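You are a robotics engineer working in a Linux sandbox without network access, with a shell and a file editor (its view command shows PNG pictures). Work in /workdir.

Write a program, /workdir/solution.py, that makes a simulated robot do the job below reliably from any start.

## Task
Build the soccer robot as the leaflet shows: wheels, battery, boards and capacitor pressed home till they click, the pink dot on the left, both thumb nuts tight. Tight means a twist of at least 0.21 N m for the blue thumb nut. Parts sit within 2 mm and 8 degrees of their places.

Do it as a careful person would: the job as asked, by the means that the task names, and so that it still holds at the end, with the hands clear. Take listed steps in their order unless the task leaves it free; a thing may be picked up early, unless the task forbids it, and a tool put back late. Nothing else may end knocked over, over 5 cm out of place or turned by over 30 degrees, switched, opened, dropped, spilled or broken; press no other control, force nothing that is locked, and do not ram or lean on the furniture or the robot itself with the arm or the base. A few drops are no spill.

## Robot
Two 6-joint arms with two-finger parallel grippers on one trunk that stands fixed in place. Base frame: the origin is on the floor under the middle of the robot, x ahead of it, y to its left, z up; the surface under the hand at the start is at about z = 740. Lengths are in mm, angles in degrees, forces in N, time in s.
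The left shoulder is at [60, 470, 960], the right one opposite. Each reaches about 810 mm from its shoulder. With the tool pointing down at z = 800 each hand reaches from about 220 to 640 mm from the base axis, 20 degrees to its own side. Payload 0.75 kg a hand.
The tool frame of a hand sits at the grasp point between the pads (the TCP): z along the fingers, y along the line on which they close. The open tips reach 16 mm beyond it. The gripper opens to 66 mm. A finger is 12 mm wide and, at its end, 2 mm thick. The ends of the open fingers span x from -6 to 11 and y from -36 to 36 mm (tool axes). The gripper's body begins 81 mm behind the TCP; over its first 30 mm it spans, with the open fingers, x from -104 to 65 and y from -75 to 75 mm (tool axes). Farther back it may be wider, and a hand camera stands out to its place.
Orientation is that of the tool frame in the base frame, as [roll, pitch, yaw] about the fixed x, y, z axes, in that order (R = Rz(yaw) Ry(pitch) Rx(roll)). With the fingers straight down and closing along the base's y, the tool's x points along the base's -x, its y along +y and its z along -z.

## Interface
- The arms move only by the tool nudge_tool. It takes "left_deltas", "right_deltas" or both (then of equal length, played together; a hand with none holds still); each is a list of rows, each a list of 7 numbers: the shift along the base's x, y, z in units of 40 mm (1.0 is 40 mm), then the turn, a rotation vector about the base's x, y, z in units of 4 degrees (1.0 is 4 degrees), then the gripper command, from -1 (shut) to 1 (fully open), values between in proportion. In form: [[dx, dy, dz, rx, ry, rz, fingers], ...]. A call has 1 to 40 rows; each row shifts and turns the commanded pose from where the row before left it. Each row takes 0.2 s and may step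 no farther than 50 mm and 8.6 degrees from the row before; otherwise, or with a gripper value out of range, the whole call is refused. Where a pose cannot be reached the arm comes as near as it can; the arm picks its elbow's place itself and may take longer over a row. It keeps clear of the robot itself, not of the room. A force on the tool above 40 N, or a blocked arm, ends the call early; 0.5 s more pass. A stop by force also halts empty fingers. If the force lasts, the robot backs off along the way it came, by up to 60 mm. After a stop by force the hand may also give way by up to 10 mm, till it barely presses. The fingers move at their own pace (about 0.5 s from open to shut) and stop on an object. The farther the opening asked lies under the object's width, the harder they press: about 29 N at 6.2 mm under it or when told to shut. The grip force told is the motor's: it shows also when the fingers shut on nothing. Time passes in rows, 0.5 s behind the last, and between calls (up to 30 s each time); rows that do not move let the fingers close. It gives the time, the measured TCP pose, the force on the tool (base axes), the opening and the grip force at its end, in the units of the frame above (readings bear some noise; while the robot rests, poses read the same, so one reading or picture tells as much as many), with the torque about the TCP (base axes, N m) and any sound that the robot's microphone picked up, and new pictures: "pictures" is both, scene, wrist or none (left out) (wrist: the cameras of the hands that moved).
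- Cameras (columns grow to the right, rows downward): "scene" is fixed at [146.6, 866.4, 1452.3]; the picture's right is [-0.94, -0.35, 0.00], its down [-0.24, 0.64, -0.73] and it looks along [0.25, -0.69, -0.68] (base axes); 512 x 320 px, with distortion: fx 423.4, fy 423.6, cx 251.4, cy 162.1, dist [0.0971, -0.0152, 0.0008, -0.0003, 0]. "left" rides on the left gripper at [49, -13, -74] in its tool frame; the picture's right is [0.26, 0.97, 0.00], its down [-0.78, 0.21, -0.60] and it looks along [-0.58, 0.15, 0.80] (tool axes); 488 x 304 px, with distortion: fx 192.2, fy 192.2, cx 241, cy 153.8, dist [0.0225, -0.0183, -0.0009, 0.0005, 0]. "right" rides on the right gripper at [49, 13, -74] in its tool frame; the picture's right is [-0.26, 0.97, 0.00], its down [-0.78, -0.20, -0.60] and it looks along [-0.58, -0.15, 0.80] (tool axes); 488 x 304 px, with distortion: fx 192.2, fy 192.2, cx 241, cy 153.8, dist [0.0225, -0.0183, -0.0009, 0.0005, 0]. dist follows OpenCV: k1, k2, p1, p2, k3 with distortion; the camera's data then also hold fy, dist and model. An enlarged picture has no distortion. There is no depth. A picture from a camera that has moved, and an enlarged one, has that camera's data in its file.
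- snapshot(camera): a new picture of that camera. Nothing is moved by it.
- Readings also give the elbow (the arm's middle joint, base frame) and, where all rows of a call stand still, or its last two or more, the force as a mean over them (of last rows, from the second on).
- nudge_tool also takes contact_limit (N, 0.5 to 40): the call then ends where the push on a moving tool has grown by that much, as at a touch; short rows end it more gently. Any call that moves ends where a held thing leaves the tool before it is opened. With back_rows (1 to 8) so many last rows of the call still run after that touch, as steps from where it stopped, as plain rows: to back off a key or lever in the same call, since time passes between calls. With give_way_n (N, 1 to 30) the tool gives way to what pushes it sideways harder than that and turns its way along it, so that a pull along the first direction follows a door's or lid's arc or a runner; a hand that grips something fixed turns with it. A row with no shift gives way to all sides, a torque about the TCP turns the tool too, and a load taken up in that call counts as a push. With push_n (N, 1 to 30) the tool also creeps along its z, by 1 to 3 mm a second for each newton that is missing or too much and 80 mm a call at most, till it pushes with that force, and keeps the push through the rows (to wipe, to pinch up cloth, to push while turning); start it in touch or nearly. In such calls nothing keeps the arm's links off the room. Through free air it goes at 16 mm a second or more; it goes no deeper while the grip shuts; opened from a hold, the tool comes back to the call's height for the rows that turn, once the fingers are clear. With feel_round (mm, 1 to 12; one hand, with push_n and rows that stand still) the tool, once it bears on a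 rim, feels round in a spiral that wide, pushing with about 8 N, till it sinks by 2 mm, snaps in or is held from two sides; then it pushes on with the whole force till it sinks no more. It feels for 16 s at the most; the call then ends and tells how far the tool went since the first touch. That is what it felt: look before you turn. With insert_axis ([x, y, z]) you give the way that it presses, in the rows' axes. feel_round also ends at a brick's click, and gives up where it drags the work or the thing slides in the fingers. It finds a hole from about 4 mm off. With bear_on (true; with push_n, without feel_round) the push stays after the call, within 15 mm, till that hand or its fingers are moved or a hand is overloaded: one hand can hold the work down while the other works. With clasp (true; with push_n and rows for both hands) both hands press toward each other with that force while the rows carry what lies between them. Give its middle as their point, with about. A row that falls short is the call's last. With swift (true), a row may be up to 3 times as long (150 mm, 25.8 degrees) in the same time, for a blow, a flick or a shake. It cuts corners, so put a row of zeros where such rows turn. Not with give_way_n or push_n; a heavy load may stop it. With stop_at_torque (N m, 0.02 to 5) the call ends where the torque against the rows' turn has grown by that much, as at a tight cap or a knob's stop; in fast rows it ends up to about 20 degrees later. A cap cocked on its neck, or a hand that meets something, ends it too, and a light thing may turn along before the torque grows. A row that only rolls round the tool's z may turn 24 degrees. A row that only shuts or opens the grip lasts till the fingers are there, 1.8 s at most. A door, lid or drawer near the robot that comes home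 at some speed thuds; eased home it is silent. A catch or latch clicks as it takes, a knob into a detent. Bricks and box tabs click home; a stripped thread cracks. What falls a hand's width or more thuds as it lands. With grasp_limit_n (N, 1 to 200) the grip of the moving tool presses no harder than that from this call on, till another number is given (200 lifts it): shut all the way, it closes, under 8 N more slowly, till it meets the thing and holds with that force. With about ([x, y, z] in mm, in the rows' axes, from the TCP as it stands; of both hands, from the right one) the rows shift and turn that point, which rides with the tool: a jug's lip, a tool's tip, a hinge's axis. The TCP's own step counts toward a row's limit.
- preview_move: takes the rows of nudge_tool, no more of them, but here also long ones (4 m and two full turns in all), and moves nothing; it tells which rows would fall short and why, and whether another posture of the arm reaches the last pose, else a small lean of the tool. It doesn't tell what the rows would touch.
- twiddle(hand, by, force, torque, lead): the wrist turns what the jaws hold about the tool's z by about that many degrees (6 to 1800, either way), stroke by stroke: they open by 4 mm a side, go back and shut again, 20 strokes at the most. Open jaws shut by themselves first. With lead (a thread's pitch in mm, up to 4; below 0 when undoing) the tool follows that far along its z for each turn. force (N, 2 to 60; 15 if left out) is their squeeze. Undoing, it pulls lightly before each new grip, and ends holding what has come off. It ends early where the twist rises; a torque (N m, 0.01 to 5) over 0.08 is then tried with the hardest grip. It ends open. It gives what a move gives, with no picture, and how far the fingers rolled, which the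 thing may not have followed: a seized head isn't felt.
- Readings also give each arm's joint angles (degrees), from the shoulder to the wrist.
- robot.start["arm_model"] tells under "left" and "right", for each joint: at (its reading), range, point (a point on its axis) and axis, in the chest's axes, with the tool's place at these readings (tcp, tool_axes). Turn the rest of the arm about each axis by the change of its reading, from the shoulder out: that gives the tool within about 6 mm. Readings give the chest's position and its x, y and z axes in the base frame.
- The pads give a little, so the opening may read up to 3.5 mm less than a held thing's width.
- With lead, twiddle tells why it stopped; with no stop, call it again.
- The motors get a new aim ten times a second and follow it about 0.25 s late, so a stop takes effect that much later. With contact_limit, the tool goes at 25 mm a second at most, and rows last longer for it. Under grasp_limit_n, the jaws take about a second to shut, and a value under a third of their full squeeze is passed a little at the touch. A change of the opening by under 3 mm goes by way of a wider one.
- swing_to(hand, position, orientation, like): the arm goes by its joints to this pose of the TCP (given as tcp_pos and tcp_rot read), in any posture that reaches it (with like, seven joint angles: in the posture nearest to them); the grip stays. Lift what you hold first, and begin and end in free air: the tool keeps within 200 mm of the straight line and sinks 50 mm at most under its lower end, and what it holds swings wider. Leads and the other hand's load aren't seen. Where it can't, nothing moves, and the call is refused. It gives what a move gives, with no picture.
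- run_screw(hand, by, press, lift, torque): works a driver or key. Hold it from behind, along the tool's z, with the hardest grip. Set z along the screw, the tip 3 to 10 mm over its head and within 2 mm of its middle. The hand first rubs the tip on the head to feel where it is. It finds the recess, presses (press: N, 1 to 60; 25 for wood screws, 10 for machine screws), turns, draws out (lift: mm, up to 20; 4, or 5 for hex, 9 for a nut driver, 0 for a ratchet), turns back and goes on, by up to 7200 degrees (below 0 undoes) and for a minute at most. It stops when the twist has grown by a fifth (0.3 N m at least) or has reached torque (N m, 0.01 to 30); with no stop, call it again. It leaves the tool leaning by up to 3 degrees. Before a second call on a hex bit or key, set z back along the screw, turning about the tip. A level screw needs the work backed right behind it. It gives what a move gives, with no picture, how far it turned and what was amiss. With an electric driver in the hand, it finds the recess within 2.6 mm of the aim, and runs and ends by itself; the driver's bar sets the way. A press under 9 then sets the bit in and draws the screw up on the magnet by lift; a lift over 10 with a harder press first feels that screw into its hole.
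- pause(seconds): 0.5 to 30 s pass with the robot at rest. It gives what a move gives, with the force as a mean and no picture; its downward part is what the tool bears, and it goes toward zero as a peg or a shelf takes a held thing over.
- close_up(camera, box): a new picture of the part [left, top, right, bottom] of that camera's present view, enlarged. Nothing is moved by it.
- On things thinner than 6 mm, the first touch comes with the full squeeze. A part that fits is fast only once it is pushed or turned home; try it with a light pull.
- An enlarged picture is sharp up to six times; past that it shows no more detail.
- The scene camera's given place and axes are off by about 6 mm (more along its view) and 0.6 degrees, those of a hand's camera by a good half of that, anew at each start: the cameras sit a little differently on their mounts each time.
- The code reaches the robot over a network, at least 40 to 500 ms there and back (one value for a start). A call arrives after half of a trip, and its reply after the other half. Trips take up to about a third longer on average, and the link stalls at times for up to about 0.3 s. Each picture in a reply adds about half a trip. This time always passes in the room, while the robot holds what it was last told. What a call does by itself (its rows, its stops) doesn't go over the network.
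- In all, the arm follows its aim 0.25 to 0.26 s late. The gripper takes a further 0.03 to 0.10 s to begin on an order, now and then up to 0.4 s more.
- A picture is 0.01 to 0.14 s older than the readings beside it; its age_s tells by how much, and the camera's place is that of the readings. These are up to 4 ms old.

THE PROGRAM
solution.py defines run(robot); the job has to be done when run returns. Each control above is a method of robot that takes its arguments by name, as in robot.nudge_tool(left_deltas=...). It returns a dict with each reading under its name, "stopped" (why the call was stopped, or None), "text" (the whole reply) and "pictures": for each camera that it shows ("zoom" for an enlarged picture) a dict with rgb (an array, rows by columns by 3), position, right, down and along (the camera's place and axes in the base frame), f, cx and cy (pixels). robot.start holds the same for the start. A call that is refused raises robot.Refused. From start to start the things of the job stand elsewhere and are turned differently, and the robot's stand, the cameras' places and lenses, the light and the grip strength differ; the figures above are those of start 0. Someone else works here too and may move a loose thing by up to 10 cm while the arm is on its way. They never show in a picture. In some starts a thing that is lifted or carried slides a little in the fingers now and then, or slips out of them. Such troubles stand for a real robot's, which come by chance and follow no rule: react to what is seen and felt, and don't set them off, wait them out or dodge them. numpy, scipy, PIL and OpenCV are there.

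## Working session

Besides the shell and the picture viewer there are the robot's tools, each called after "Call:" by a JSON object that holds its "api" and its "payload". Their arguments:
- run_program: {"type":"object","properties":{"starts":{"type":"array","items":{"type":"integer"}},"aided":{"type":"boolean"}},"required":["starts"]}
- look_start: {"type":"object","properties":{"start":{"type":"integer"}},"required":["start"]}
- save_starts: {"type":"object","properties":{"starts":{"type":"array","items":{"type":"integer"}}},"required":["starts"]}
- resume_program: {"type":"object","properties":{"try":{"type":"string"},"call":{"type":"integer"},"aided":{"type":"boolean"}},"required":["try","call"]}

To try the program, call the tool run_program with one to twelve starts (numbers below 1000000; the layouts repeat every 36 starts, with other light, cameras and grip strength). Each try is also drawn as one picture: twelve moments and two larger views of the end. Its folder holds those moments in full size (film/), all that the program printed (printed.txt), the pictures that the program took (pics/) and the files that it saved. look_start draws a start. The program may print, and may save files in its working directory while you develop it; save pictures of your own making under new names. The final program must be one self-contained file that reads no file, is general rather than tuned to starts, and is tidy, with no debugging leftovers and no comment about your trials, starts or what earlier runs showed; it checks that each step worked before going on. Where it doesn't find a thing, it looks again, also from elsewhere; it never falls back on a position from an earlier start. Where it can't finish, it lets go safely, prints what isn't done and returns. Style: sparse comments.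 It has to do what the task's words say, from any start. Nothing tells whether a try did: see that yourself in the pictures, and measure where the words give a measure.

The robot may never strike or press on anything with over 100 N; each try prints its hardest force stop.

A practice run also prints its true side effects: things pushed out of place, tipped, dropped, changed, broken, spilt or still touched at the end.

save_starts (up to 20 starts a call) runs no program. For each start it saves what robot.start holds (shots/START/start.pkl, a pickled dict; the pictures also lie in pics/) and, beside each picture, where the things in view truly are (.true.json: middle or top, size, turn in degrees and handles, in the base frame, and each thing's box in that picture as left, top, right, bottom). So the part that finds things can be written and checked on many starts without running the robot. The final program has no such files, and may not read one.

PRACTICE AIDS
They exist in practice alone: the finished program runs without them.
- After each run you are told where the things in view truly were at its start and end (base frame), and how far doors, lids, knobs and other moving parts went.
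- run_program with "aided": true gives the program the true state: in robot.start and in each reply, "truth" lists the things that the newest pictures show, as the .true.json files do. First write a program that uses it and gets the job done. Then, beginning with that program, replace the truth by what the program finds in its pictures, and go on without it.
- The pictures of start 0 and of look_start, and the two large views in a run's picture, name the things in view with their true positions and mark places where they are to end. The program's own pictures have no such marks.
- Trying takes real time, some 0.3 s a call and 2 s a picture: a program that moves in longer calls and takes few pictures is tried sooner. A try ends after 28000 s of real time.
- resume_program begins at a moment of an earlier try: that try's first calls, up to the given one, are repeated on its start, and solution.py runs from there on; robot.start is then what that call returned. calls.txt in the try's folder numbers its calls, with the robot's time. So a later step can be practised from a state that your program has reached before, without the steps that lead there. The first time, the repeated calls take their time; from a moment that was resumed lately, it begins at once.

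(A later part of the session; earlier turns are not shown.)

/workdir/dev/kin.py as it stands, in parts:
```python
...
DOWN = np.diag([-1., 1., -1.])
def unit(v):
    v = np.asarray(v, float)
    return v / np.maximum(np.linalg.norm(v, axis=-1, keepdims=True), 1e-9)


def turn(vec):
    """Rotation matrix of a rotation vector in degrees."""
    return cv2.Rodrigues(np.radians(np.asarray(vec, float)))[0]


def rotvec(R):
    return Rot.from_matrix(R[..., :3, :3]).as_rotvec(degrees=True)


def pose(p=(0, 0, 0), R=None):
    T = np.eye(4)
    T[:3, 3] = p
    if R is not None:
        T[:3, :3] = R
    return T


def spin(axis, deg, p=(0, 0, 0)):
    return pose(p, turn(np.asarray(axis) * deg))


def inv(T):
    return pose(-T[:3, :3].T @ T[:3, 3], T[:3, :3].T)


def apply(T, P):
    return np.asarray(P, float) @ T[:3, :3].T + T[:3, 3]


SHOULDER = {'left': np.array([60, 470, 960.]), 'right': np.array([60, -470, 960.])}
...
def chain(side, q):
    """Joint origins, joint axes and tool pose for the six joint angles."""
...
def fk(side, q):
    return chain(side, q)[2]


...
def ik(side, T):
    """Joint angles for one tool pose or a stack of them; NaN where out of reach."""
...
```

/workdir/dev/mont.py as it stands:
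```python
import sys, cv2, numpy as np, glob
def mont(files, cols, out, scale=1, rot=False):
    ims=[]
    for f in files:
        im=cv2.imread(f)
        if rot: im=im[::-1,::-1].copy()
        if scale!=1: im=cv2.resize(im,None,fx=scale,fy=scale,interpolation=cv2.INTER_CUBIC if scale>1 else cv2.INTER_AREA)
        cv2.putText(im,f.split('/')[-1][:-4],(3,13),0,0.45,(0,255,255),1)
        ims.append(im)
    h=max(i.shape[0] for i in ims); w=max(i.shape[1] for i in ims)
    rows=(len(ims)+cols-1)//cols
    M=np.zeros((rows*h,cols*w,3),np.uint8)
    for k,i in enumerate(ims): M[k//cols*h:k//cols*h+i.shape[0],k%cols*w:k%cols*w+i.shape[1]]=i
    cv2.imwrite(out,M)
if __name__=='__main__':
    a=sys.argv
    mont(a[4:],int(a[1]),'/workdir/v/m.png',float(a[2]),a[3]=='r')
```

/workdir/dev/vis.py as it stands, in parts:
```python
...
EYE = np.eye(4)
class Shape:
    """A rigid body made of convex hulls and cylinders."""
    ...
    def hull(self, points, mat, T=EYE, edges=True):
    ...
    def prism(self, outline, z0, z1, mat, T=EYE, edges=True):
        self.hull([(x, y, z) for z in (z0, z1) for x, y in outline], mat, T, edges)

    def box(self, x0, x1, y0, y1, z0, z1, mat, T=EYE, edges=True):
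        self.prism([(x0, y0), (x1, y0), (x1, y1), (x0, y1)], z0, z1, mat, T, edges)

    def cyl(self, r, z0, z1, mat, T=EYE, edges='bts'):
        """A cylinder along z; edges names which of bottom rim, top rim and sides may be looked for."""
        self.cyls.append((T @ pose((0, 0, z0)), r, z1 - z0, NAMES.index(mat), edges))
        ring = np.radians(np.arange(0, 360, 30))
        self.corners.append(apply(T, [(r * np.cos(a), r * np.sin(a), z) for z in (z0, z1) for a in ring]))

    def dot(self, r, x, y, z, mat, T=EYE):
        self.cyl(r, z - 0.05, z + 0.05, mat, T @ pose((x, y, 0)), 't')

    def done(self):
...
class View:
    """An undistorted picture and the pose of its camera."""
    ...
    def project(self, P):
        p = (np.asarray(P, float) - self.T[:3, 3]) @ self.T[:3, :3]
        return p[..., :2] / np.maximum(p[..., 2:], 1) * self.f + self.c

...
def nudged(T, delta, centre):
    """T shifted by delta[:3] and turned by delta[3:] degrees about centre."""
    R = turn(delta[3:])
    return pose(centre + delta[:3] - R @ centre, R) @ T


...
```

```bash
cd /workdir; cat > dev/parts.py <<'EOF'


# ---------------------------------------------------------------- the parts, each in a frame of its own (mm)

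TABLE = 740.
PLATE = 34.5
CRADLES = (45, -45, 125, -125)
RODS = ((5, 66), (5, -66))
ROD_TOP = 95.
DECK_TOP = 30.5
SOCKETS = {'red': (50, 26, 20.3), 'blue': (50, -28, 14.3), 'capacitor': (-44, 26, 8.3)}


def polygon(r, n, phase=0.):
    a = np.radians(np.arange(n) * 360 / n + phase)
    return np.c_[r * np.cos(a), r * np.sin(a)]


def wall(s, a, b, at, thick, height, T=EYE):
    """A black wall from x=a to b with its inner face at y=at and a lead-in along its top."""
    section = ((at, 0), (at + thick, 0), (at + thick, height), (at + 0.75 * thick, height), (at, height - 1.9))
    s.hull([(x, y, z) for x in (a, b) for y, z in section], 'black', T)


def chassis_shape():
    s = Shape()
    half = [(-73, 50), (-20.3, 86.9), (0, 90), (18, 88), (34, 83), (83, 34), (88, 18)]
    s.prism(half + [(90, 0)] + [(x, -y) for x, y in half], -4, 0, 'plate', edges=False)
    for a in CRADLES:
        T = spin(Z, a - 90)
        s.box(-8, 8, 29.2, 80.6, 0, 0.5, 'mat', T)
        wall(s, -7, 7, 29.2, -2.6, 17.5, T)
        for k in (1, -1):
            for u in (36.5, 73.5):
                wall(s, u - 3.4, u + 3.4, k * 13.1, k * 2.6, 17.4, spin(Z, a))
            wall(s, k * 5.2, k * 12.8, 80.6, 2.6, 15.2, T)
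    wall(s, -15.9, 15.9, 27.7, -2.6, 8.7, spin(Z, 90))
    for k in (1, -1):
        wall(s, -35.8, -27.7, k * 13.35, k * 2.6, 8.5)
        wall(s, -68.3, -60.2, k * 13.35, k * 2.6, 8.5)
        wall(s, k * 4.6, k * 15.9, 68.3, 2.6, 8.7, spin(Z, 90))
    for x, y in RODS:
        s.prism(polygon(6.95, 6), 0, 26.5, 'brass', pose((x, y, 0)))
        s.cyl(3, 26.5, ROD_TOP - 1.5, 'steel', pose((x, y, 0)), 's')
    s.prism(polygon(5.15, 6), 0, 26.5, 'brass', pose((70, 0, 0)))
    return s.done()


def deck_shape():
    s = Shape()
    a = np.linspace(-1, 1, 41) * np.arccos(-66 / 82)
    rim = np.c_[82 * np.cos(a), 82 * np.sin(a)]
    s.prism(rim, -4, 0, 'green', edges=False)
    s.segs += [np.c_[rim[[i - 1, i]], [0, 0]] for i in range(len(rim))]
    pocket = pose((5, 0, 0))
    wall(s, -19, 19, 35.3, 2.7, 11, pocket)
    for k in (1, -1):
        s.dot(3.4, 5, 66 * k, 0, 'hole')
        wall(s, k * 6.5, k * 19, -35.3, -2.7, 11, pocket)
        for j in (1, -1):
            wall(s, j * 15.1, j * 35.3, 16.3, 2.7, 11, pocket @ spin(Z, 90 * k))
    s.box(-2, 12, -45, -40.2, 0, 9.9, 'yellow')
    for x, y, half in SOCKETS.values():
        T = spin(Z, -90, (x, y, 0))
        wall(s, -half - 2.6, half + 2.6, 3.3, 2.6, 8.7, T)
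        for k in (1, -1):
            wall(s, k * 3.2, k * (half + 2.6), -3.3, -2.6, 8.7, T)
            wall(s, -3.3, 3.3, k * half, k * 2.6, 8.7, pose((x, y, 0)))
    s.box(-54, -30, -36.2, -11.8, 0, 2, 'steel', edges=False)
    for k in range(-3, 4):
        s.box(-54, -30, -24.85 + 3.8 * k, -23.15 + 3.8 * k, 2, 16, 'steel', edges=abs(k) == 3)
    for x, y, a, b in ((69, 14, 3, 6), (70, -12, 4, 4), (31, 59, 5, 3), (-25.5, 51.5, 4.5, 4.5), (-27.8, 4.5, 6, 3.5),
                       (-29, -51, 3, 5), (30, -58, 4, 4)):
        s.box(x - a, x + a, y - b, y + b, 0, 1.2, 'mat')
    return s.done()


SHAPES = {'chassis': chassis_shape(), 'deck': deck_shape()}
EOF
cat > dev/arm0.py <<'EOF'
import pickle
def rd(r, side):
    return pose(r[side + '_tcp_pos'], Rot.from_euler('xyz', r[side + '_tcp_rot'], degrees=True).as_matrix())
class Arm:
    def __init__(s, robot, side):
        s.robot, s.side, s.grip = robot, side, 1.
        s.read(robot.start); s.cmd = s.T.copy()
        s.cam = inv(s.T) @ View(robot.start['pictures'][side]).read
        s.trim = np.zeros((2, 6))
    def read(s, r):
        s.T = rd(r, s.side); s.q = ik(s.side, s.T); s.r = r
    def swing(s, T):
        r = s.robot.swing_to(hand=s.side, position=T[:3, 3].tolist(), orientation=Rot.from_matrix(T[:3, :3]).as_euler('xyz', degrees=True).tolist())
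        s.cmd = T; s.read(r)
    def send(s, poses, **kw):
        rows = []
        for T in poses:
            rows.append([*map(float, np.r_[(T[:3, 3] - s.cmd[:3, 3]) / 40, rotvec(T[:3, :3] @ s.cmd[:3, :3].T) / 4]), s.grip]); s.cmd = T
        r = s.robot.nudge_tool(**{s.side + '_deltas': rows}, **kw); s.read(r); return r
    def lead(s, q):
        pts, ax, T = chain(s.side, q)
        out = lambda p: np.hypot(*(p - SHOULDER[s.side])[:2])
        load = (0.3 * out(pts[2]) + 0.4 * out(pts[3]) + 0.3 * out(T[:3, 3])) / 400
        bias = np.array([0, -1.35 * load, -0.38, 0, 0, 0]); band = np.array([.12, .5 + .45 * load, .3, .12, .22, .15])
        return np.array([bias - band, bias + band])
    def settle(s, goal, mode, n=5):
        errs = []
        for it in range(n):
            e = goal - s.q
            tol = np.array([.03, .03, .05, .1, .08, .15])
            lead = s.lead(goal) + s.trim
            go = np.abs(e) > tol; up = (e > 0).astype(int)
            qc = np.where(go, goal + lead[up, np.arange(6)], s.q + lead.mean(0))
            T = fk(s.side, qc)
            if mode == 'swing': s.swing(T)
            elif mode == 'detour': s.send([fk(s.side, qc + (lead.mean(0) - lead[up, np.arange(6)]) * go + [0, 0, 0, 0, 0, 0]), T, T])
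            else: s.send([T, T])
            s.trim[up, np.arange(6)] += 0.7 * go * (goal - s.q)
            G = fk(s.side, goal)
            errs.append((np.linalg.norm(G[:3, 3] - s.T[:3, 3]), np.linalg.norm(rotvec(G[:3, :3] @ s.T[:3, :3].T))))
        return errs
    def zoom(s, P, half):
        v = View(dict(rgb=np.zeros((304, 488, 3), 'u1'), f=192.2, cx=241, cy=153.8, position=Z, right=X, down=Y, along=Z), s.T @ s.cam)
        u = v.project(P); h = max(25, half * v.f / apply(inv(v.T), P)[2])
        return s.robot.close_up(camera=s.side, box=[float(max(0, u[0] - 1.6 * h)), float(max(0, u[1] - h)), float(min(488, u[0] + 1.6 * h)), float(min(304, u[1] + h))])['pictures']['zoom']
    def view_pose(s, c, yaw, tilt, roll, d, uv=(241, 55)):
        dd = np.asarray(c) - SHOULDER[s.side]
        R = turn(Z * (np.degrees(np.arctan2(dd[1], dd[0])) + yaw)) @ turn(-Y * tilt) @ DOWN @ turn(Z * roll)
        ray = s.cam[:3, :3] @ unit([(uv[0] - 241) / 192.2, (uv[1] - 153.8) / 192.2, 1])
        return pose(c - R @ (ray * d + s.cam[:3, 3]) + 10 * Z, R)
EOF
cat > dev/t3.py <<'EOF'
def run(robot):
    L, A = Arm(robot, 'left'), Arm(robot, 'right')
    log = []; f = open('log.txt', 'w')
    print(robot.preview_move(left_deltas=[[0, 0, 0, 0, 0, 0, 1]]), file=f)
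    c = np.array([450, 40, 790.])
    for arm, other in ((L, A), (A, L)):
        other.swing(pose([330, other.T[1, 3] / abs(other.T[1, 3]) * 450, 1050], DOWN))
        for v in ((0, 20, 0), (30, 40, 0), (-30, 40, 0), (0, 25, 150), (0, 25, -100)):
            arm.swing(arm.view_pose(c, *v, 280)); log.append(('ch', arm.side, arm.T, arm.zoom(c, 95)))
    A.swing(pose([400, -130, 1000], turn(Z * 65) @ turn(-Y * 85) @ DOWN))
    for a in (0, 90, 170, -90):
        L.swing(pose([450, 60, 960], turn(Z * (a - 35)) @ DOWN))
        log.append(('gr', L.T, A.T, A.zoom(L.T[:3, 3] + 70 * Z, 110)))
    L.swing(pose([330, 450, 1050], DOWN))
    A.swing(pose([330, -450, 1000], DOWN))
    for g in (1, 0.7, -0.25, -1):
        for arm in (L, A):
            arm.grip = g; r = arm.send([arm.cmd] * 4, pictures='wrist')
            log.append(('fi', arm.side, arm.T, r['pictures'][arm.side], r[arm.side + '_grip_width']))
    rng = np.random.default_rng(0)
    L.swing(pose([470, 100, 950], turn(Z * -40) @ turn(Y * -25) @ DOWN))
    for mode in ('nudge', 'swing', 'detour'):
        t = L.r['clock']
        E = [L.settle(ik('left', nudged(L.T, rng.normal(size=6) * [3, 3, 3, 1, 1, 1], L.T[:3, 3])), mode, 4) for k in range(6)]
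        print(mode, L.r['clock'] - t, np.round(np.array(E)[..., 0], 1).tolist(), np.round(np.array(E)[..., 1].mean(0), 2), L.trim.round(2), file=f)
    f.close()
    pickle.dump(log, open('log.pkl', 'wb'))
EOF
cat dev/kin.py dev/vis.py dev/arm0.py dev/t3.py > solution.py
```

```text
(no output)
```

Call:
{"api": "run_program", "payload": {"starts": [0]}}

```text
start 0: the program crashed; ended at 48 s after 29 calls; force stops 0; side effects: none; picture: runs/011_start0/film.png
truly, at the start (base frame, mm): gear motor middle [363.0, 320.0, 774.0], turned -22.0 degrees; gear motor middle [266.0, 408.0, 774.0], turned 68.0 degrees; gear motor middle [402.0, 493.0, 774.0], turned 175.0 degrees; gear motor middle [614.0, 193.0, 774.0], turned 171.0 degrees; kicker solenoid middle [538.0, 191.0, 752.0], turned -128.0 degrees; green circuit deck middle [533.0, -185.0, 766.0], turned -90.0 degrees; black marker bar middle [312.0, -214.0, 756.0], turned -91.0 degrees; white spacer middle [324.0, 0.0, 760.0], turned 126.0 degrees; white spacer middle [312.0, -97.0, 760.0], turned -149.0 degrees; yellow robot wheel middle [316.0, 101.0, 748.0], turned 0.0 degrees; yellow robot wheel middle [303.0, 208.0, 748.0], turned -36.0 degrees; yellow robot wheel middle [334.0, 429.0, 748.0], turned -77.0 degrees; yellow robot wheel middle [602.0, 338.0, 748.0], turned 90.0 degrees; orange battery middle [592.0, -374.0, 753.0], turned -86.0 degrees; red driver board middle [394.0, -153.0, 768.0], turned -90.0 degrees; blue control board middle [394.0, -229.0, 768.0], turned -90.0 degrees
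truly, at the end (base frame, mm): gear motor middle [363.0, 320.0, 774.0], turned -22.0 degrees; gear motor middle [266.0, 408.0, 774.0], turned 68.0 degrees; gear motor middle [402.0, 493.0, 774.0], turned 175.0 degrees; gear motor middle [614.0, 193.0, 774.0], turned 171.0 degrees; kicker solenoid middle [538.0, 191.0, 752.0], turned -128.0 degrees; green circuit deck middle [533.0, -185.0, 766.0], turned -90.0 degrees; black marker bar middle [312.0, -214.0, 756.0], turned -91.0 degrees; white spacer middle [324.0, 0.0, 760.0], turned 126.0 degrees; white spacer middle [312.0, -97.0, 760.0], turned -149.0 degrees; yellow robot wheel middle [316.0, 101.0, 748.0], turned 0.0 degrees; yellow robot wheel middle [303.0, 208.0, 748.0], turned -36.0 degrees; yellow robot wheel middle [334.0, 429.0, 748.0], turned -77.0 degrees; yellow robot wheel middle [602.0, 338.0, 748.0], turned 90.0 degrees; red driver board middle [394.0, -153.0, 768.0], turned -90.0 degrees; blue thumb nut middle [255.0, 99.0, 747.0], turned -84.0 degrees; blue thumb nut middle [294.0, -49.0, 747.0], turned 62.0 degrees
Traceback (most recent call last):
  File "solution.py", line 455, in run
    L.swing(pose([450, 60, 960], turn(Z * (a - 35)) @ DOWN))
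    ~~~~~~~^^^^^^^^^^^^^^^^^^^^^^^^^^^^^^^^^^^^^^^^^^^^^^^^^
  File "solution.py", line 406, in swing
    r = s.robot.swing_to(hand=s.side, position=T[:3, 3].tolist(), orientation=Rot.from_matrix(T[:3, :3]).as_euler('xyz', degrees=True).tolist())
Refused: it found no way there; nothing moved
```

```bash
cd /workdir; D=$(ls -d runs/* | tail -1); cat $D/log.txt; python3 dev/mont.py 4 1 n $(ls $D/pics/*.png | tail -12)
```

```text
{'stopped': None, 'text': 'every row is in reach', 'every row is in reach': '', 'pictures': {}}
```

View /workdir/v/m.png

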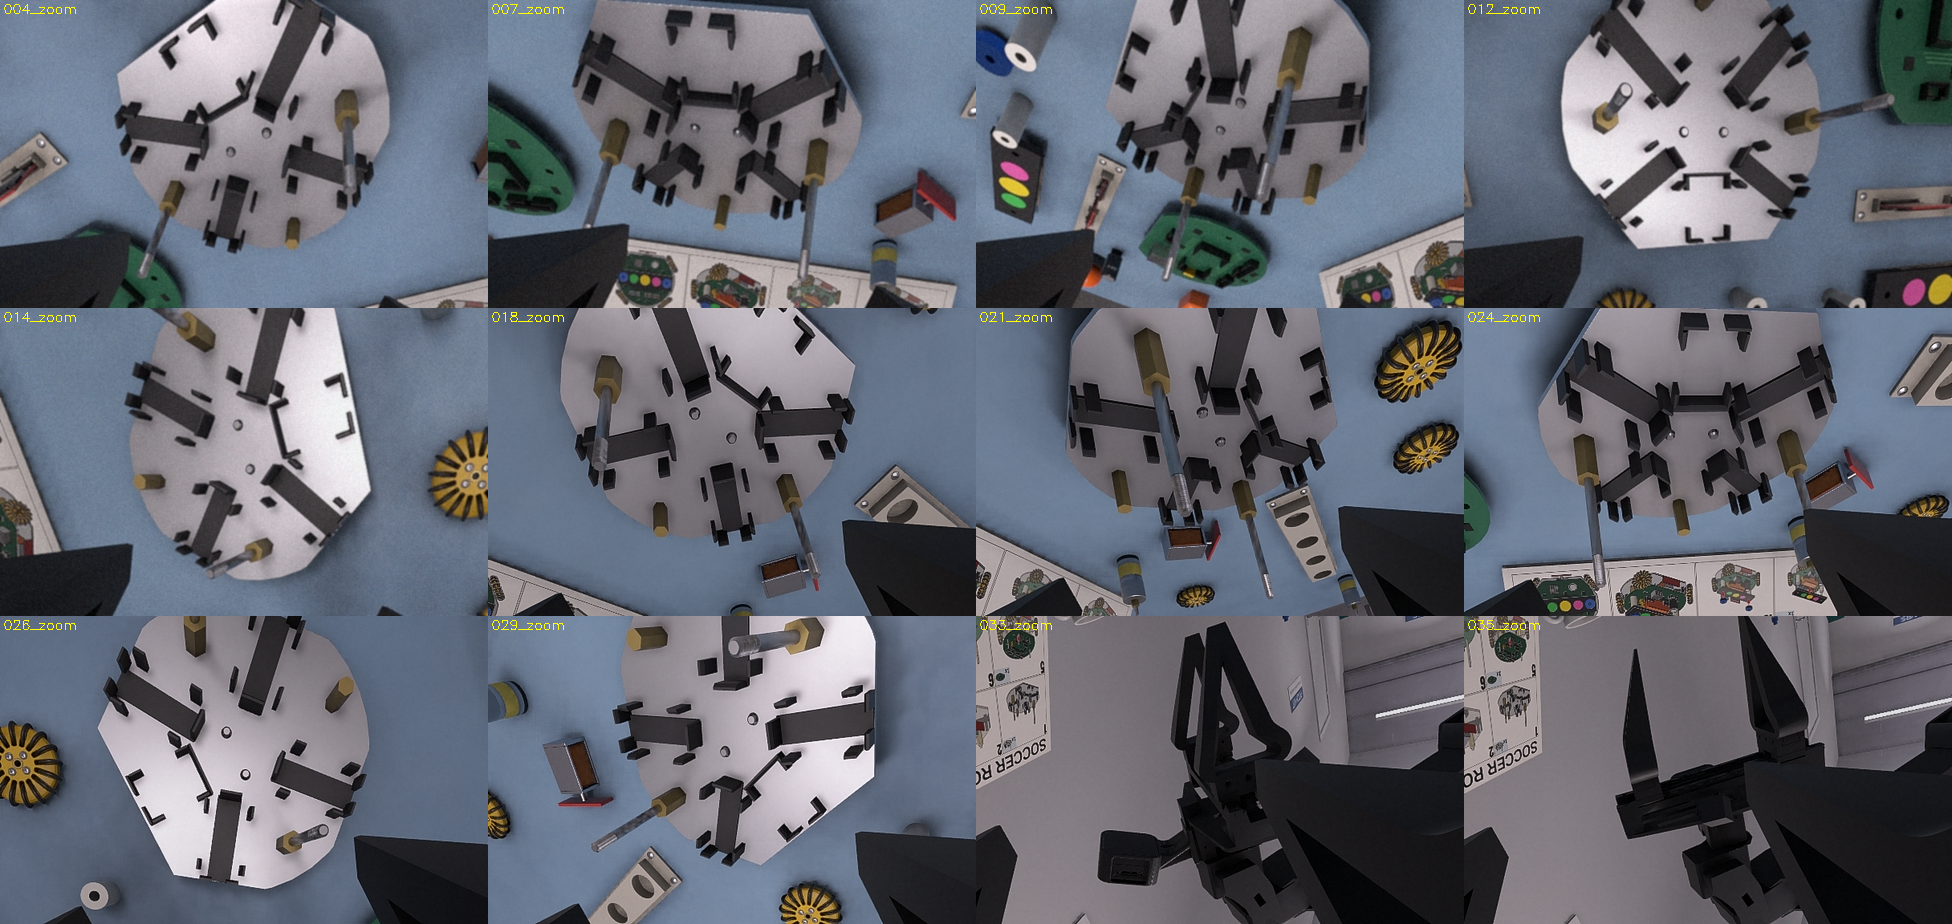

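```bash
cd /workdir && ls && ls dev runs && cat dev/kin.py dev/vis.py
```

```text
dev
pics
py
runs
shots
solution.py
start0
v
dev:
a2.py
a3.py
arm0.py
b1.py
base.py
c1.py
kin.py
m_chassis.py
m_deck.py
mont.py
parts.py
rect.py
t1.py
t2.py
t3.py
tools.py
vis.py

runs:
002_start1
003_start0
004_start0
005_start0
006_start0
007_start0
008_start0
008_start13
009_start0
009_start1
009_start2
009_start3
010_start1
011_start0
import numpy as np
import cv2
from scipy.spatial import ConvexHull
from scipy.spatial.transform import Rotation as Rot

X, Y, Z = np.eye(3)
DOWN = np.diag([-1., 1., -1.])


def unit(v):
    v = np.asarray(v, float)
    return v / np.maximum(np.linalg.norm(v, axis=-1, keepdims=True), 1e-9)


def turn(vec):
    """Rotation matrix of a rotation vector in degrees."""
    return cv2.Rodrigues(np.radians(np.asarray(vec, float)))[0]


def rotvec(R):
    return Rot.from_matrix(R[..., :3, :3]).as_rotvec(degrees=True)


def pose(p=(0, 0, 0), R=None):
    T = np.eye(4)
    T[:3, 3] = p
    if R is not None:
        T[:3, :3] = R
    return T


def spin(axis, deg, p=(0, 0, 0)):
    return pose(p, turn(np.asarray(axis) * deg))


def inv(T):
    return pose(-T[:3, :3].T @ T[:3, 3], T[:3, :3].T)


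def apply(T, P):
    return np.asarray(P, float) @ T[:3, :3].T + T[:3, 3]


SHOULDER = {'left': np.array([60, 470, 960.]), 'right': np.array([60, -470, 960.])}
SIGNS = {'left': np.array([-1, 1, 1, -1, 1, -1.]), 'right': np.ones(6)}
UPPER, FORE, HAND = np.array([60, 0, 300.]), 300., 199.8


def chain(side, q):
    """Joint origins, joint axes and tool pose for the six joint angles."""
    R, p, points, axes = np.eye(3), SHOULDER[side], [], []
    for a, axis, link in zip(q, (Z, Y, Y, Z, Y, Z), (0 * Z, UPPER, FORE * Z, 0 * Z, 0 * Z, HAND * Z)):
        points.append(p)
        axes.append(R @ axis)
        R = R @ turn(axis * a)
        p = p + R @ link
    return np.array(points), np.array(axes), pose(p, R)


def fk(side, q):
    return chain(side, q)[2]


def jacobian(side, q):
    """Tool shift (mm) and turn (degrees) for one degree of each joint."""
    points, axes, T = chain(side, q)
    return np.vstack([np.radians(np.cross(axes, T[:3, 3] - points)).T, axes.T])


def ik(side, T):
    """Joint angles for one tool pose or a stack of them; NaN where out of reach."""
    w = T[..., :3, 3] - HAND * T[..., :3, 2] - SHOULDER[side]
    upper, crook = np.linalg.norm(UPPER), np.arctan2(UPPER[0], UPPER[2])
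    head = np.arctan2(w[..., 1], w[..., 0])
    c = ((w ** 2).sum(-1) - upper ** 2 - FORE ** 2) / (2 * upper * FORE)
    bend = np.arccos(np.where(np.abs(c) <= 1, c, np.nan))
    lift = np.arctan2(np.hypot(w[..., 0], w[..., 1]), w[..., 2]) - np.arctan2(FORE * np.sin(bend), upper + FORE * c)
    ch, sh, cp, sp = np.cos(head), np.sin(head), np.cos(lift + bend), np.sin(lift + bend)
    fore = np.stack([np.stack([ch * cp, sh * cp, -sp], -1), np.stack([-sh, ch, 0 * ch], -1),
                     np.stack([ch * sp, sh * sp, cp], -1)], -2)
    M = fore @ T[..., :3, :3]
    return np.degrees(np.stack([head, lift - crook, bend + crook, np.arctan2(M[..., 1, 2], M[..., 0, 2]),
                                np.arccos(np.clip(M[..., 2, 2], -1, 1)), np.arctan2(M[..., 2, 1], -M[..., 2, 0])], -1))


# ---------------------------------------------------------------- shapes and pictures

# Colour of each material, and how far that colour can be trusted (metal mirrors its surroundings).
MATERIALS = {
    'table': (105, 125, 155, 1), 'black': (32, 30, 33, 1), 'mat': (58, 55, 60, 1), 'plate': (150, 143, 153, 1),
    'brass': (120, 98, 50, 1), 'steel': (115, 115, 125, 0), 'green': (42, 92, 66, 1), 'yellow': (190, 150, 35, 1),
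    'red': (140, 42, 48, 1), 'blue': (35, 75, 160, 1), 'orange': (195, 85, 35, 1), 'white': (185, 178, 180, 1),
    'pink': (215, 90, 165, 1), 'lime': (55, 165, 75, 1), 'beige': (145, 135, 132, 1), 'hole': (28, 28, 32, 1),
    'grey': (140, 135, 145, 1), 'any': (105, 115, 130, 0), 'finger': (25, 25, 27, 1)}
NAMES = list(MATERIALS)
COLOURS = np.array([MATERIALS[n] for n in NAMES], float)
EYE = np.eye(4)


class Shape:
    """A rigid body made of convex hulls and cylinders."""

    def __init__(self):
        self.planes, self.first, self.hull_mat, self.segs, self.cyls, self.corners = [], [], [], [], [], []

    def hull(self, points, mat, T=EYE, edges=True):
        points = apply(T, points)
        h = ConvexHull(points)
        eq = h.equations
        self.first.append(len(self.planes))
        self.planes += list(eq[np.unique(np.round(eq, 4) + 0., axis=0, return_index=True)[1]])
        self.hull_mat.append(NAMES.index(mat))
        self.corners.append(points)
        found = {tuple(sorted(np.delete(h.simplices[i], k))) for i in range(len(eq)) for k in range(3)
                 if eq[i, :3] @ eq[h.neighbors[i, k], :3] < 0.93}
        if edges:
            self.segs += [points[list(e)] for e in sorted(found)]

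    def prism(self, outline, z0, z1, mat, T=EYE, edges=True):
        self.hull([(x, y, z) for z in (z0, z1) for x, y in outline], mat, T, edges)

    def box(self, x0, x1, y0, y1, z0, z1, mat, T=EYE, edges=True):
        self.prism([(x0, y0), (x1, y0), (x1, y1), (x0, y1)], z0, z1, mat, T, edges)

    def cyl(self, r, z0, z1, mat, T=EYE, edges='bts'):
        """A cylinder along z; edges names which of bottom rim, top rim and sides may be looked for."""
        self.cyls.append((T @ pose((0, 0, z0)), r, z1 - z0, NAMES.index(mat), edges))
        ring = np.radians(np.arange(0, 360, 30))
        self.corners.append(apply(T, [(r * np.cos(a), r * np.sin(a), z) for z in (z0, z1) for a in ring]))

    def dot(self, r, x, y, z, mat, T=EYE):
        self.cyl(r, z - 0.05, z + 0.05, mat, T @ pose((x, y, 0)), 't')

    def done(self):
        self.planes = np.array(self.planes, np.float32).reshape(-1, 4)
        self.segs = np.array(self.segs).reshape(-1, 2, 3)
        self.owner = np.searchsorted(self.first, np.arange(len(self.planes)), 'right') - 1
        points = np.vstack(self.corners)
        self.lo, self.hi = points.min(0), points.max(0)
        self.mid = (self.lo + self.hi) / 2
        self.radius = np.linalg.norm(points - self.mid, axis=1).max()
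        return self

    def cast(self, eye, rays):
        """Distance, material and normal of the first surface along each unit ray."""
        n = len(rays)
        depth, mat, normal = np.full(n, np.inf), np.zeros(n, int), np.zeros((n, 3))
        to = self.mid - eye
        near = np.flatnonzero(to @ to - np.maximum(rays @ to, 0) ** 2 <= self.radius ** 2)
        if not len(near):
            return depth, mat, normal
        D = rays[near]
        best, m, nor = depth[near], mat[near], normal[near]
        if len(self.planes):
            den = self.planes[:, :3] @ D.T.astype(np.float32)
            den[np.abs(den) < 1e-7] = 1e-7
            t = -(self.planes[:, :3] @ eye + self.planes[:, 3]).astype(np.float32)[:, None] / den
            entry = np.where(den < 0, t, -np.inf)
            t_in = np.maximum.reduceat(entry, self.first)
            t_out = np.minimum.reduceat(np.where(den > 0, t, np.inf), self.first)
            t_in[(t_in > t_out) | (t_in < 0)] = np.inf
            k = t_in.argmin(0)
            best = t_in.min(0).astype(float)
            m = np.array(self.hull_mat)[k]
            nor = self.planes[np.where(self.owner[:, None] == k, entry, -np.inf).argmax(0), :3].astype(float)
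        for T, r, h, material, _ in self.cyls:
            o, d = (eye - T[:3, 3]) @ T[:3, :3], D @ T[:3, :3]
            a, b = d[:, 0] ** 2 + d[:, 1] ** 2 + 1e-12, d[:, :2] @ o[:2]
            disc = b * b - a * (o[:2] @ o[:2] - r * r)
            root = np.sqrt(np.maximum(disc, 0))
            dz = np.where(np.abs(d[:, 2]) < 1e-9, 1e-9, d[:, 2])
            za, zb = -o[2] / dz, (h - o[2]) / dz
            side, cap = (-b - root) / a, np.minimum(za, zb)
            t = np.maximum(side, cap)
            hit = np.flatnonzero((disc > 0) & (t > 0) & (t < np.minimum((-b + root) / a, np.maximum(za, zb))) & (t < best))
            radial = (o + d[hit] * t[hit, None]) * (1 / r, 1 / r, 0)
            nor[hit] = np.where((side > cap)[hit, None], radial, -np.sign(dz[hit, None]) * Z) @ T[:3, :3].T
            best[hit], m[hit] = t[hit], material
        depth[near], mat[near], normal[near] = best, m, nor
        return depth, mat * np.isfinite(depth), normal

    def outline(self, eye, gap, counts=None):
        """Points and tangents on all edges and cylinder flanks, about gap apart."""
        segs, rims = [self.segs], []
        for T, r, h, _, edges in self.cyls:
            rims += [(T, r, z) for z, e in ((0, 'b'), (h, 't')) if e in edges]
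            if 's' in edges:
                o = (eye - T[:3, 3]) @ T[:3, :3]
                half = np.arccos(min(1, r / max(np.hypot(o[0], o[1]), 1e-6)))
                for a in np.arctan2(o[1], o[0]) + np.array([half, -half]):
                    segs.append(apply(T, [(r * np.cos(a), r * np.sin(a), z) for z in (0, h)])[None])
        segs = np.concatenate(segs)
        span = segs[:, 1] - segs[:, 0]
        if counts is None:
            counts = (np.round(np.linalg.norm(span, axis=1) / gap).astype(int),
                      [max(8, int(2 * np.pi * r / gap)) for _, r, _ in rims])
        k = np.repeat(np.arange(len(segs)), counts[0])
        along = (np.arange(len(k)) - (np.cumsum(counts[0]) - counts[0])[k] + .5) / counts[0][k]
        points, tangents = [segs[k, 0] + span[k] * along[:, None]], [unit(span[k])]
        for (T, r, z), n in zip(rims, counts[1]):
            a = np.arange(n) * 2 * np.pi / n
            points.append(apply(T, np.c_[r * np.cos(a), r * np.sin(a), z + 0 * a]))
            tangents.append(np.c_[-np.sin(a), np.cos(a), 0 * a] @ T[:3, :3].T)
        return np.vstack(points), np.vstack(tangents), counts


class View:
    """An undistorted picture and the pose of its camera."""

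    def __init__(self, pic, T=None):
        self.f, self.c = float(pic['f']), np.array([pic['cx'], pic['cy']], float)
        rgb = np.ascontiguousarray(pic['rgb'])
        if pic.get('dist') is not None:
            K = np.array([[self.f, 0, self.c[0]], [0, self.f, self.c[1]], [0, 0, 1]])
            maps = cv2.initUndistortRectifyMap(K, np.asarray(pic['dist'], float), None, K, rgb.shape[1::-1], cv2.CV_32FC1)
            rgb = cv2.remap(rgb, *maps, cv2.INTER_CUBIC, borderMode=cv2.BORDER_REPLICATE)
        self.rgb = rgb
        self.size = np.array(rgb.shape[1::-1])
        u, _, v = np.linalg.svd(np.array([pic['right'], pic['down'], pic['along']], float).T)
        self.read = pose(pic['position'], u @ v)
        self.T = self.read if T is None else T
        self.blurs = {}

    def smooth(self, sigma):
        if sigma not in self.blurs:
            self.blurs[sigma] = cv2.GaussianBlur(self.rgb.astype(np.float32), (0, 0), sigma)
        return self.blurs[sigma]

    def at(self, uv, sigma):
        flat = np.asarray(uv, np.float32).reshape(len(uv), -1, 2)
        got = cv2.remap(self.smooth(sigma), flat[..., 0], flat[..., 1], cv2.INTER_LINEAR, borderMode=cv2.BORDER_REPLICATE)
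        return got.reshape(*np.shape(uv)[:-1], 3)

    def project(self, P):
        p = (np.asarray(P, float) - self.T[:3, 3]) @ self.T[:3, :3]
        return p[..., :2] / np.maximum(p[..., 2:], 1) * self.f + self.c

    def rays(self, uv):
        xy = (np.asarray(uv, float) - self.c) / self.f
        return unit(np.concatenate([xy, np.ones_like(xy[..., :1])], -1)) @ self.T[:3, :3].T

    def inside(self, uv, margin=3):
        return ((uv >= margin) & (uv <= self.size - 1 - margin)).all(-1)


def render(view, things, uv):
    """Depth, material, normal and index of the thing seen at each pixel."""
    rays, eye = view.rays(uv), view.T[:3, 3]
    depth, mat, who = np.full(len(uv), np.inf), np.zeros(len(uv), int), np.full(len(uv), -1)
    normal = np.tile(Z, (len(uv), 1))
    for i, (shape, T) in enumerate(things):
        d, m, n = shape.cast((eye - T[:3, 3]) @ T[:3, :3], rays @ T[:3, :3])
        k = d < depth
        depth[k], mat[k], normal[k], who[k] = d[k], m[k], n[k] @ T[:3, :3].T, i
    return depth, mat, normal, who


def shade(mat, normal):
    return COLOURS[mat, :3] * (0.72 + 0.28 * normal[:, 2:])


class Edges:
    """The edge points of a shape that a view should show, with the colour step expected across each."""

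    def __init__(self, view, shape, T, others=(), gap=4., most=900):
        self.view = view
        eye = apply(inv(T), view.T[:3, 3])
        pixel = max(np.linalg.norm(eye - shape.mid) - shape.radius / 3, 40) / view.f
        P, tangent, self.counts = shape.outline(eye, gap * pixel)
        W = apply(T, P)
        uv = view.project(W)
        run = view.project(W + 0.2 * tangent @ T[:3, :3].T) - uv
        keep = np.flatnonzero(view.inside(uv) & (np.linalg.norm(run, axis=1) > 0.05 / pixel))
        if len(keep) > 3 * most:
            keep = keep[np.linspace(0, len(keep) - 1, 3 * most).astype(int)]
        across = unit(run[keep]) @ np.array([[0, 1], [-1, 0]])
        depth, mat, normal, who = (a.reshape(2, len(keep), *a.shape[1:]) for a in render(
            view, [(shape, T), *others], np.vstack([uv[keep] - 1.2 * across, uv[keep] + 1.2 * across])))
        far = np.linalg.norm(W[keep] - view.T[:3, 3], axis=1)
        slack = 0.6 + 5 * pixel
        step = shade(mat[1], normal[1]) - shade(mat[0], normal[0])
        sure = COLOURS[mat, 3].min(0) > 0
        same = mat[0] == mat[1]
        crease = same & ((normal[0] * normal[1]).sum(1) < 0.8)
        size = np.linalg.norm(step, axis=1)
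        seen = (depth.min(0) > far - slack) & (who == 0).any(0) & (~same | crease) & (~sure | (size > 13))
        seen &= ~(same & ~sure)
        pick = np.flatnonzero(seen)
        self.index, self.P, self.tangent = keep[pick], P[keep[pick]], tangent[keep[pick]]
        self.step = unit(step[pick]) * (sure & ~same)[pick, None]
        self.weight = np.where(same[pick], 0.4, np.where(sure[pick], 1., 0.6))

    def place(self, T):
        W = apply(T, self.P)
        uv = self.view.project(W)
        return W, uv, unit(self.view.project(W + 0.2 * self.tangent @ T[:3, :3].T) - uv) @ np.array([[0, 1], [-1, 0]])

    def strength(self, before, after):
        """How much a colour step looks like the expected one, from 0 to 1."""
        g = (after - before) / np.sqrt((after + before).mean(-1, keepdims=True) / 200 + 0.1)
        step = self.step.reshape(len(g), *[1] * (g.ndim - 2), 3)
        size = np.linalg.norm(g, axis=-1)
        s = np.where(step.any(-1), np.maximum(1.4 * (g * step).sum(-1) - 0.4 * size, 0), 0.8 * size)
        return s / (s + 14), s

    def search(self, T, reach, sigma):
        """Offset (pixels) and quality of the best matching step across each edge point."""
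        W, uv, across = self.place(T)
        stride = max(0.5, sigma / 2)
        n = int(np.ceil(reach / stride)) + 1
        lag = max(1, round(sigma / stride))
        s = np.arange(-n - lag, n + lag + 1) * stride
        line = self.view.at(uv[:, None] + s[:, None] * across[:, None], sigma)
        quality, raw = self.strength(line[:, :-2 * lag], line[:, 2 * lag:])
        s = s[lag + 1:-lag - 1]
        a, b, c = raw[:, :-2], raw[:, 1:-1], raw[:, 2:]
        score = quality[:, 1:-1] * ((b >= a) & (b > c)) * np.exp(-0.7 * (s / reach) ** 2)
        i, k = np.arange(len(uv)), score.argmax(1)
        a, b, c = a[i, k], b[i, k], c[i, k]
        offset = s[k] + stride * np.clip(0.5 * (a - c) / np.minimum(a - 2 * b + c, -1e-6), -.5, .5)
        quality = np.where((score[i, k] > 0) & (b > 4), quality[i, k + 1], 0)
        return W, uv, across, offset, quality * self.view.inside(uv + offset[:, None] * across, 2)

    def shift(self, T, reach):
        """The picture shift within reach that lays the edges best, and its score."""
        if len(self.P) < 8:
            return np.zeros(2), 0.
        _, uv, across = self.place(T)
        stride = max(1, round(reach / 9))
        sigma = max(1., 0.8 * stride)
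        grid = np.mgrid[-reach:reach + .1:stride, -reach:reach + .1:stride].reshape(2, -1).T
        spots = uv[:, None] + grid
        quality, _ = self.strength(*(self.view.at(spots + k * sigma * across[:, None], sigma) for k in (-1, 1)))
        score = self.weight @ (quality * self.view.inside(spots, 0)) / self.weight.sum()
        best = np.argmax(score * (1 - 0.1 * (grid ** 2).sum(1) / reach ** 2))
        return grid[best], score[best]


def nudged(T, delta, centre):
    """T shifted by delta[:3] and turned by delta[3:] degrees about centre."""
    R = turn(delta[3:])
    return pose(centre + delta[:3] - R @ centre, R) @ T


def edge_rows(view, W, across, centre):
    """Pixels that each edge point moves across its edge per mm and per degree of the shape."""
    p = (W - view.T[:3, 3]) @ view.T[:3, :3]
    g = np.c_[across, -(across * p[:, :2]).sum(1) / p[:, 2]] * (view.f / p[:, 2:]) @ view.T[:3, :3].T
    return np.c_[g, np.radians(np.cross(W - centre, g))]


def fit(views, shape, T, others=(), slack=(10, 10, 10, 5, 5, 5), reach=6., hunt=0.):
    """Lay the shape's edges on the pictures. slack is the spread of the guess T (mm, degrees), reach how far
    edges are looked for and hunt how far the whole is first slid (mm). Gives pose, share of edges found, covariance."""
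    prior = np.linalg.inv(slack) if np.ndim(slack) == 2 else np.diag(1 / np.square(np.asarray(slack, float)))
    guess = T
    scale = [v.f / np.linalg.norm(apply(T, shape.mid) - v.T[:3, 3]) for v in views]
    if hunt:
        view, centre = views[0], apply(T, shape.mid)
        e = Edges(view, shape, T, others, gap=max(4., shape.radius * scale[0] / 14), most=150)
        uv = view.project(centre)
        a, b = view.rays(np.array([uv, uv + e.shift(T, hunt * scale[0])[0]]))
        T = pose((b - a) * np.linalg.norm(centre - view.T[:3, 3])) @ T
    px = [max(2., reach * k) for k in scale]
    stages = int(np.ceil(np.log(max(px) / 2) / np.log(1.7))) + 2
    share, H = 0., prior
    for stage in range(stages):
        if stage in (0, 2, stages - 1):
            edges = [Edges(v, shape, T, others) for v in views]
        found = []
        for e, r in zip(edges, px):
            r = max(2., r / 1.7 ** stage)
            if len(e.P):
                _, uv, across, offset, quality = e.search(T, r, 1. if r < 7 else 2.)
                found.append((e, uv + offset[:, None] * across, across, quality, r))
        if sum(len(f[1]) for f in found) < 12:
            return T, 0., np.linalg.inv(prior)
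        for inner in range(4):
            centre = apply(T, shape.mid)
            off = np.r_[centre - apply(guess, shape.mid), rotvec(T[:3, :3] @ guess[:3, :3].T)]
            H, g, hits, total = prior.copy(), -prior @ off, 0, 0
            for e, goal, across, quality, r in found:
                W = apply(T, e.P)
                miss = ((goal - e.view.project(W)) * across).sum(1)
                spread = max(0.6, r * 0.5 / 1.4 ** inner)
                w = e.weight * quality / (1 + (miss / spread) ** 2) ** 2 / (3 * spread ** 2)
                J = edge_rows(e.view, W, across, centre)
                H, g = H + J.T @ (J * w[:, None]), g + J.T @ (w * miss)
                hits += (e.weight * (quality > 0.25) * (np.abs(miss) < 1.3)).sum()
                total += e.weight.sum()
            T = nudged(T, np.linalg.solve(H, g), centre)
        share = hits / total
    return T, share, np.linalg.inv(H)
```

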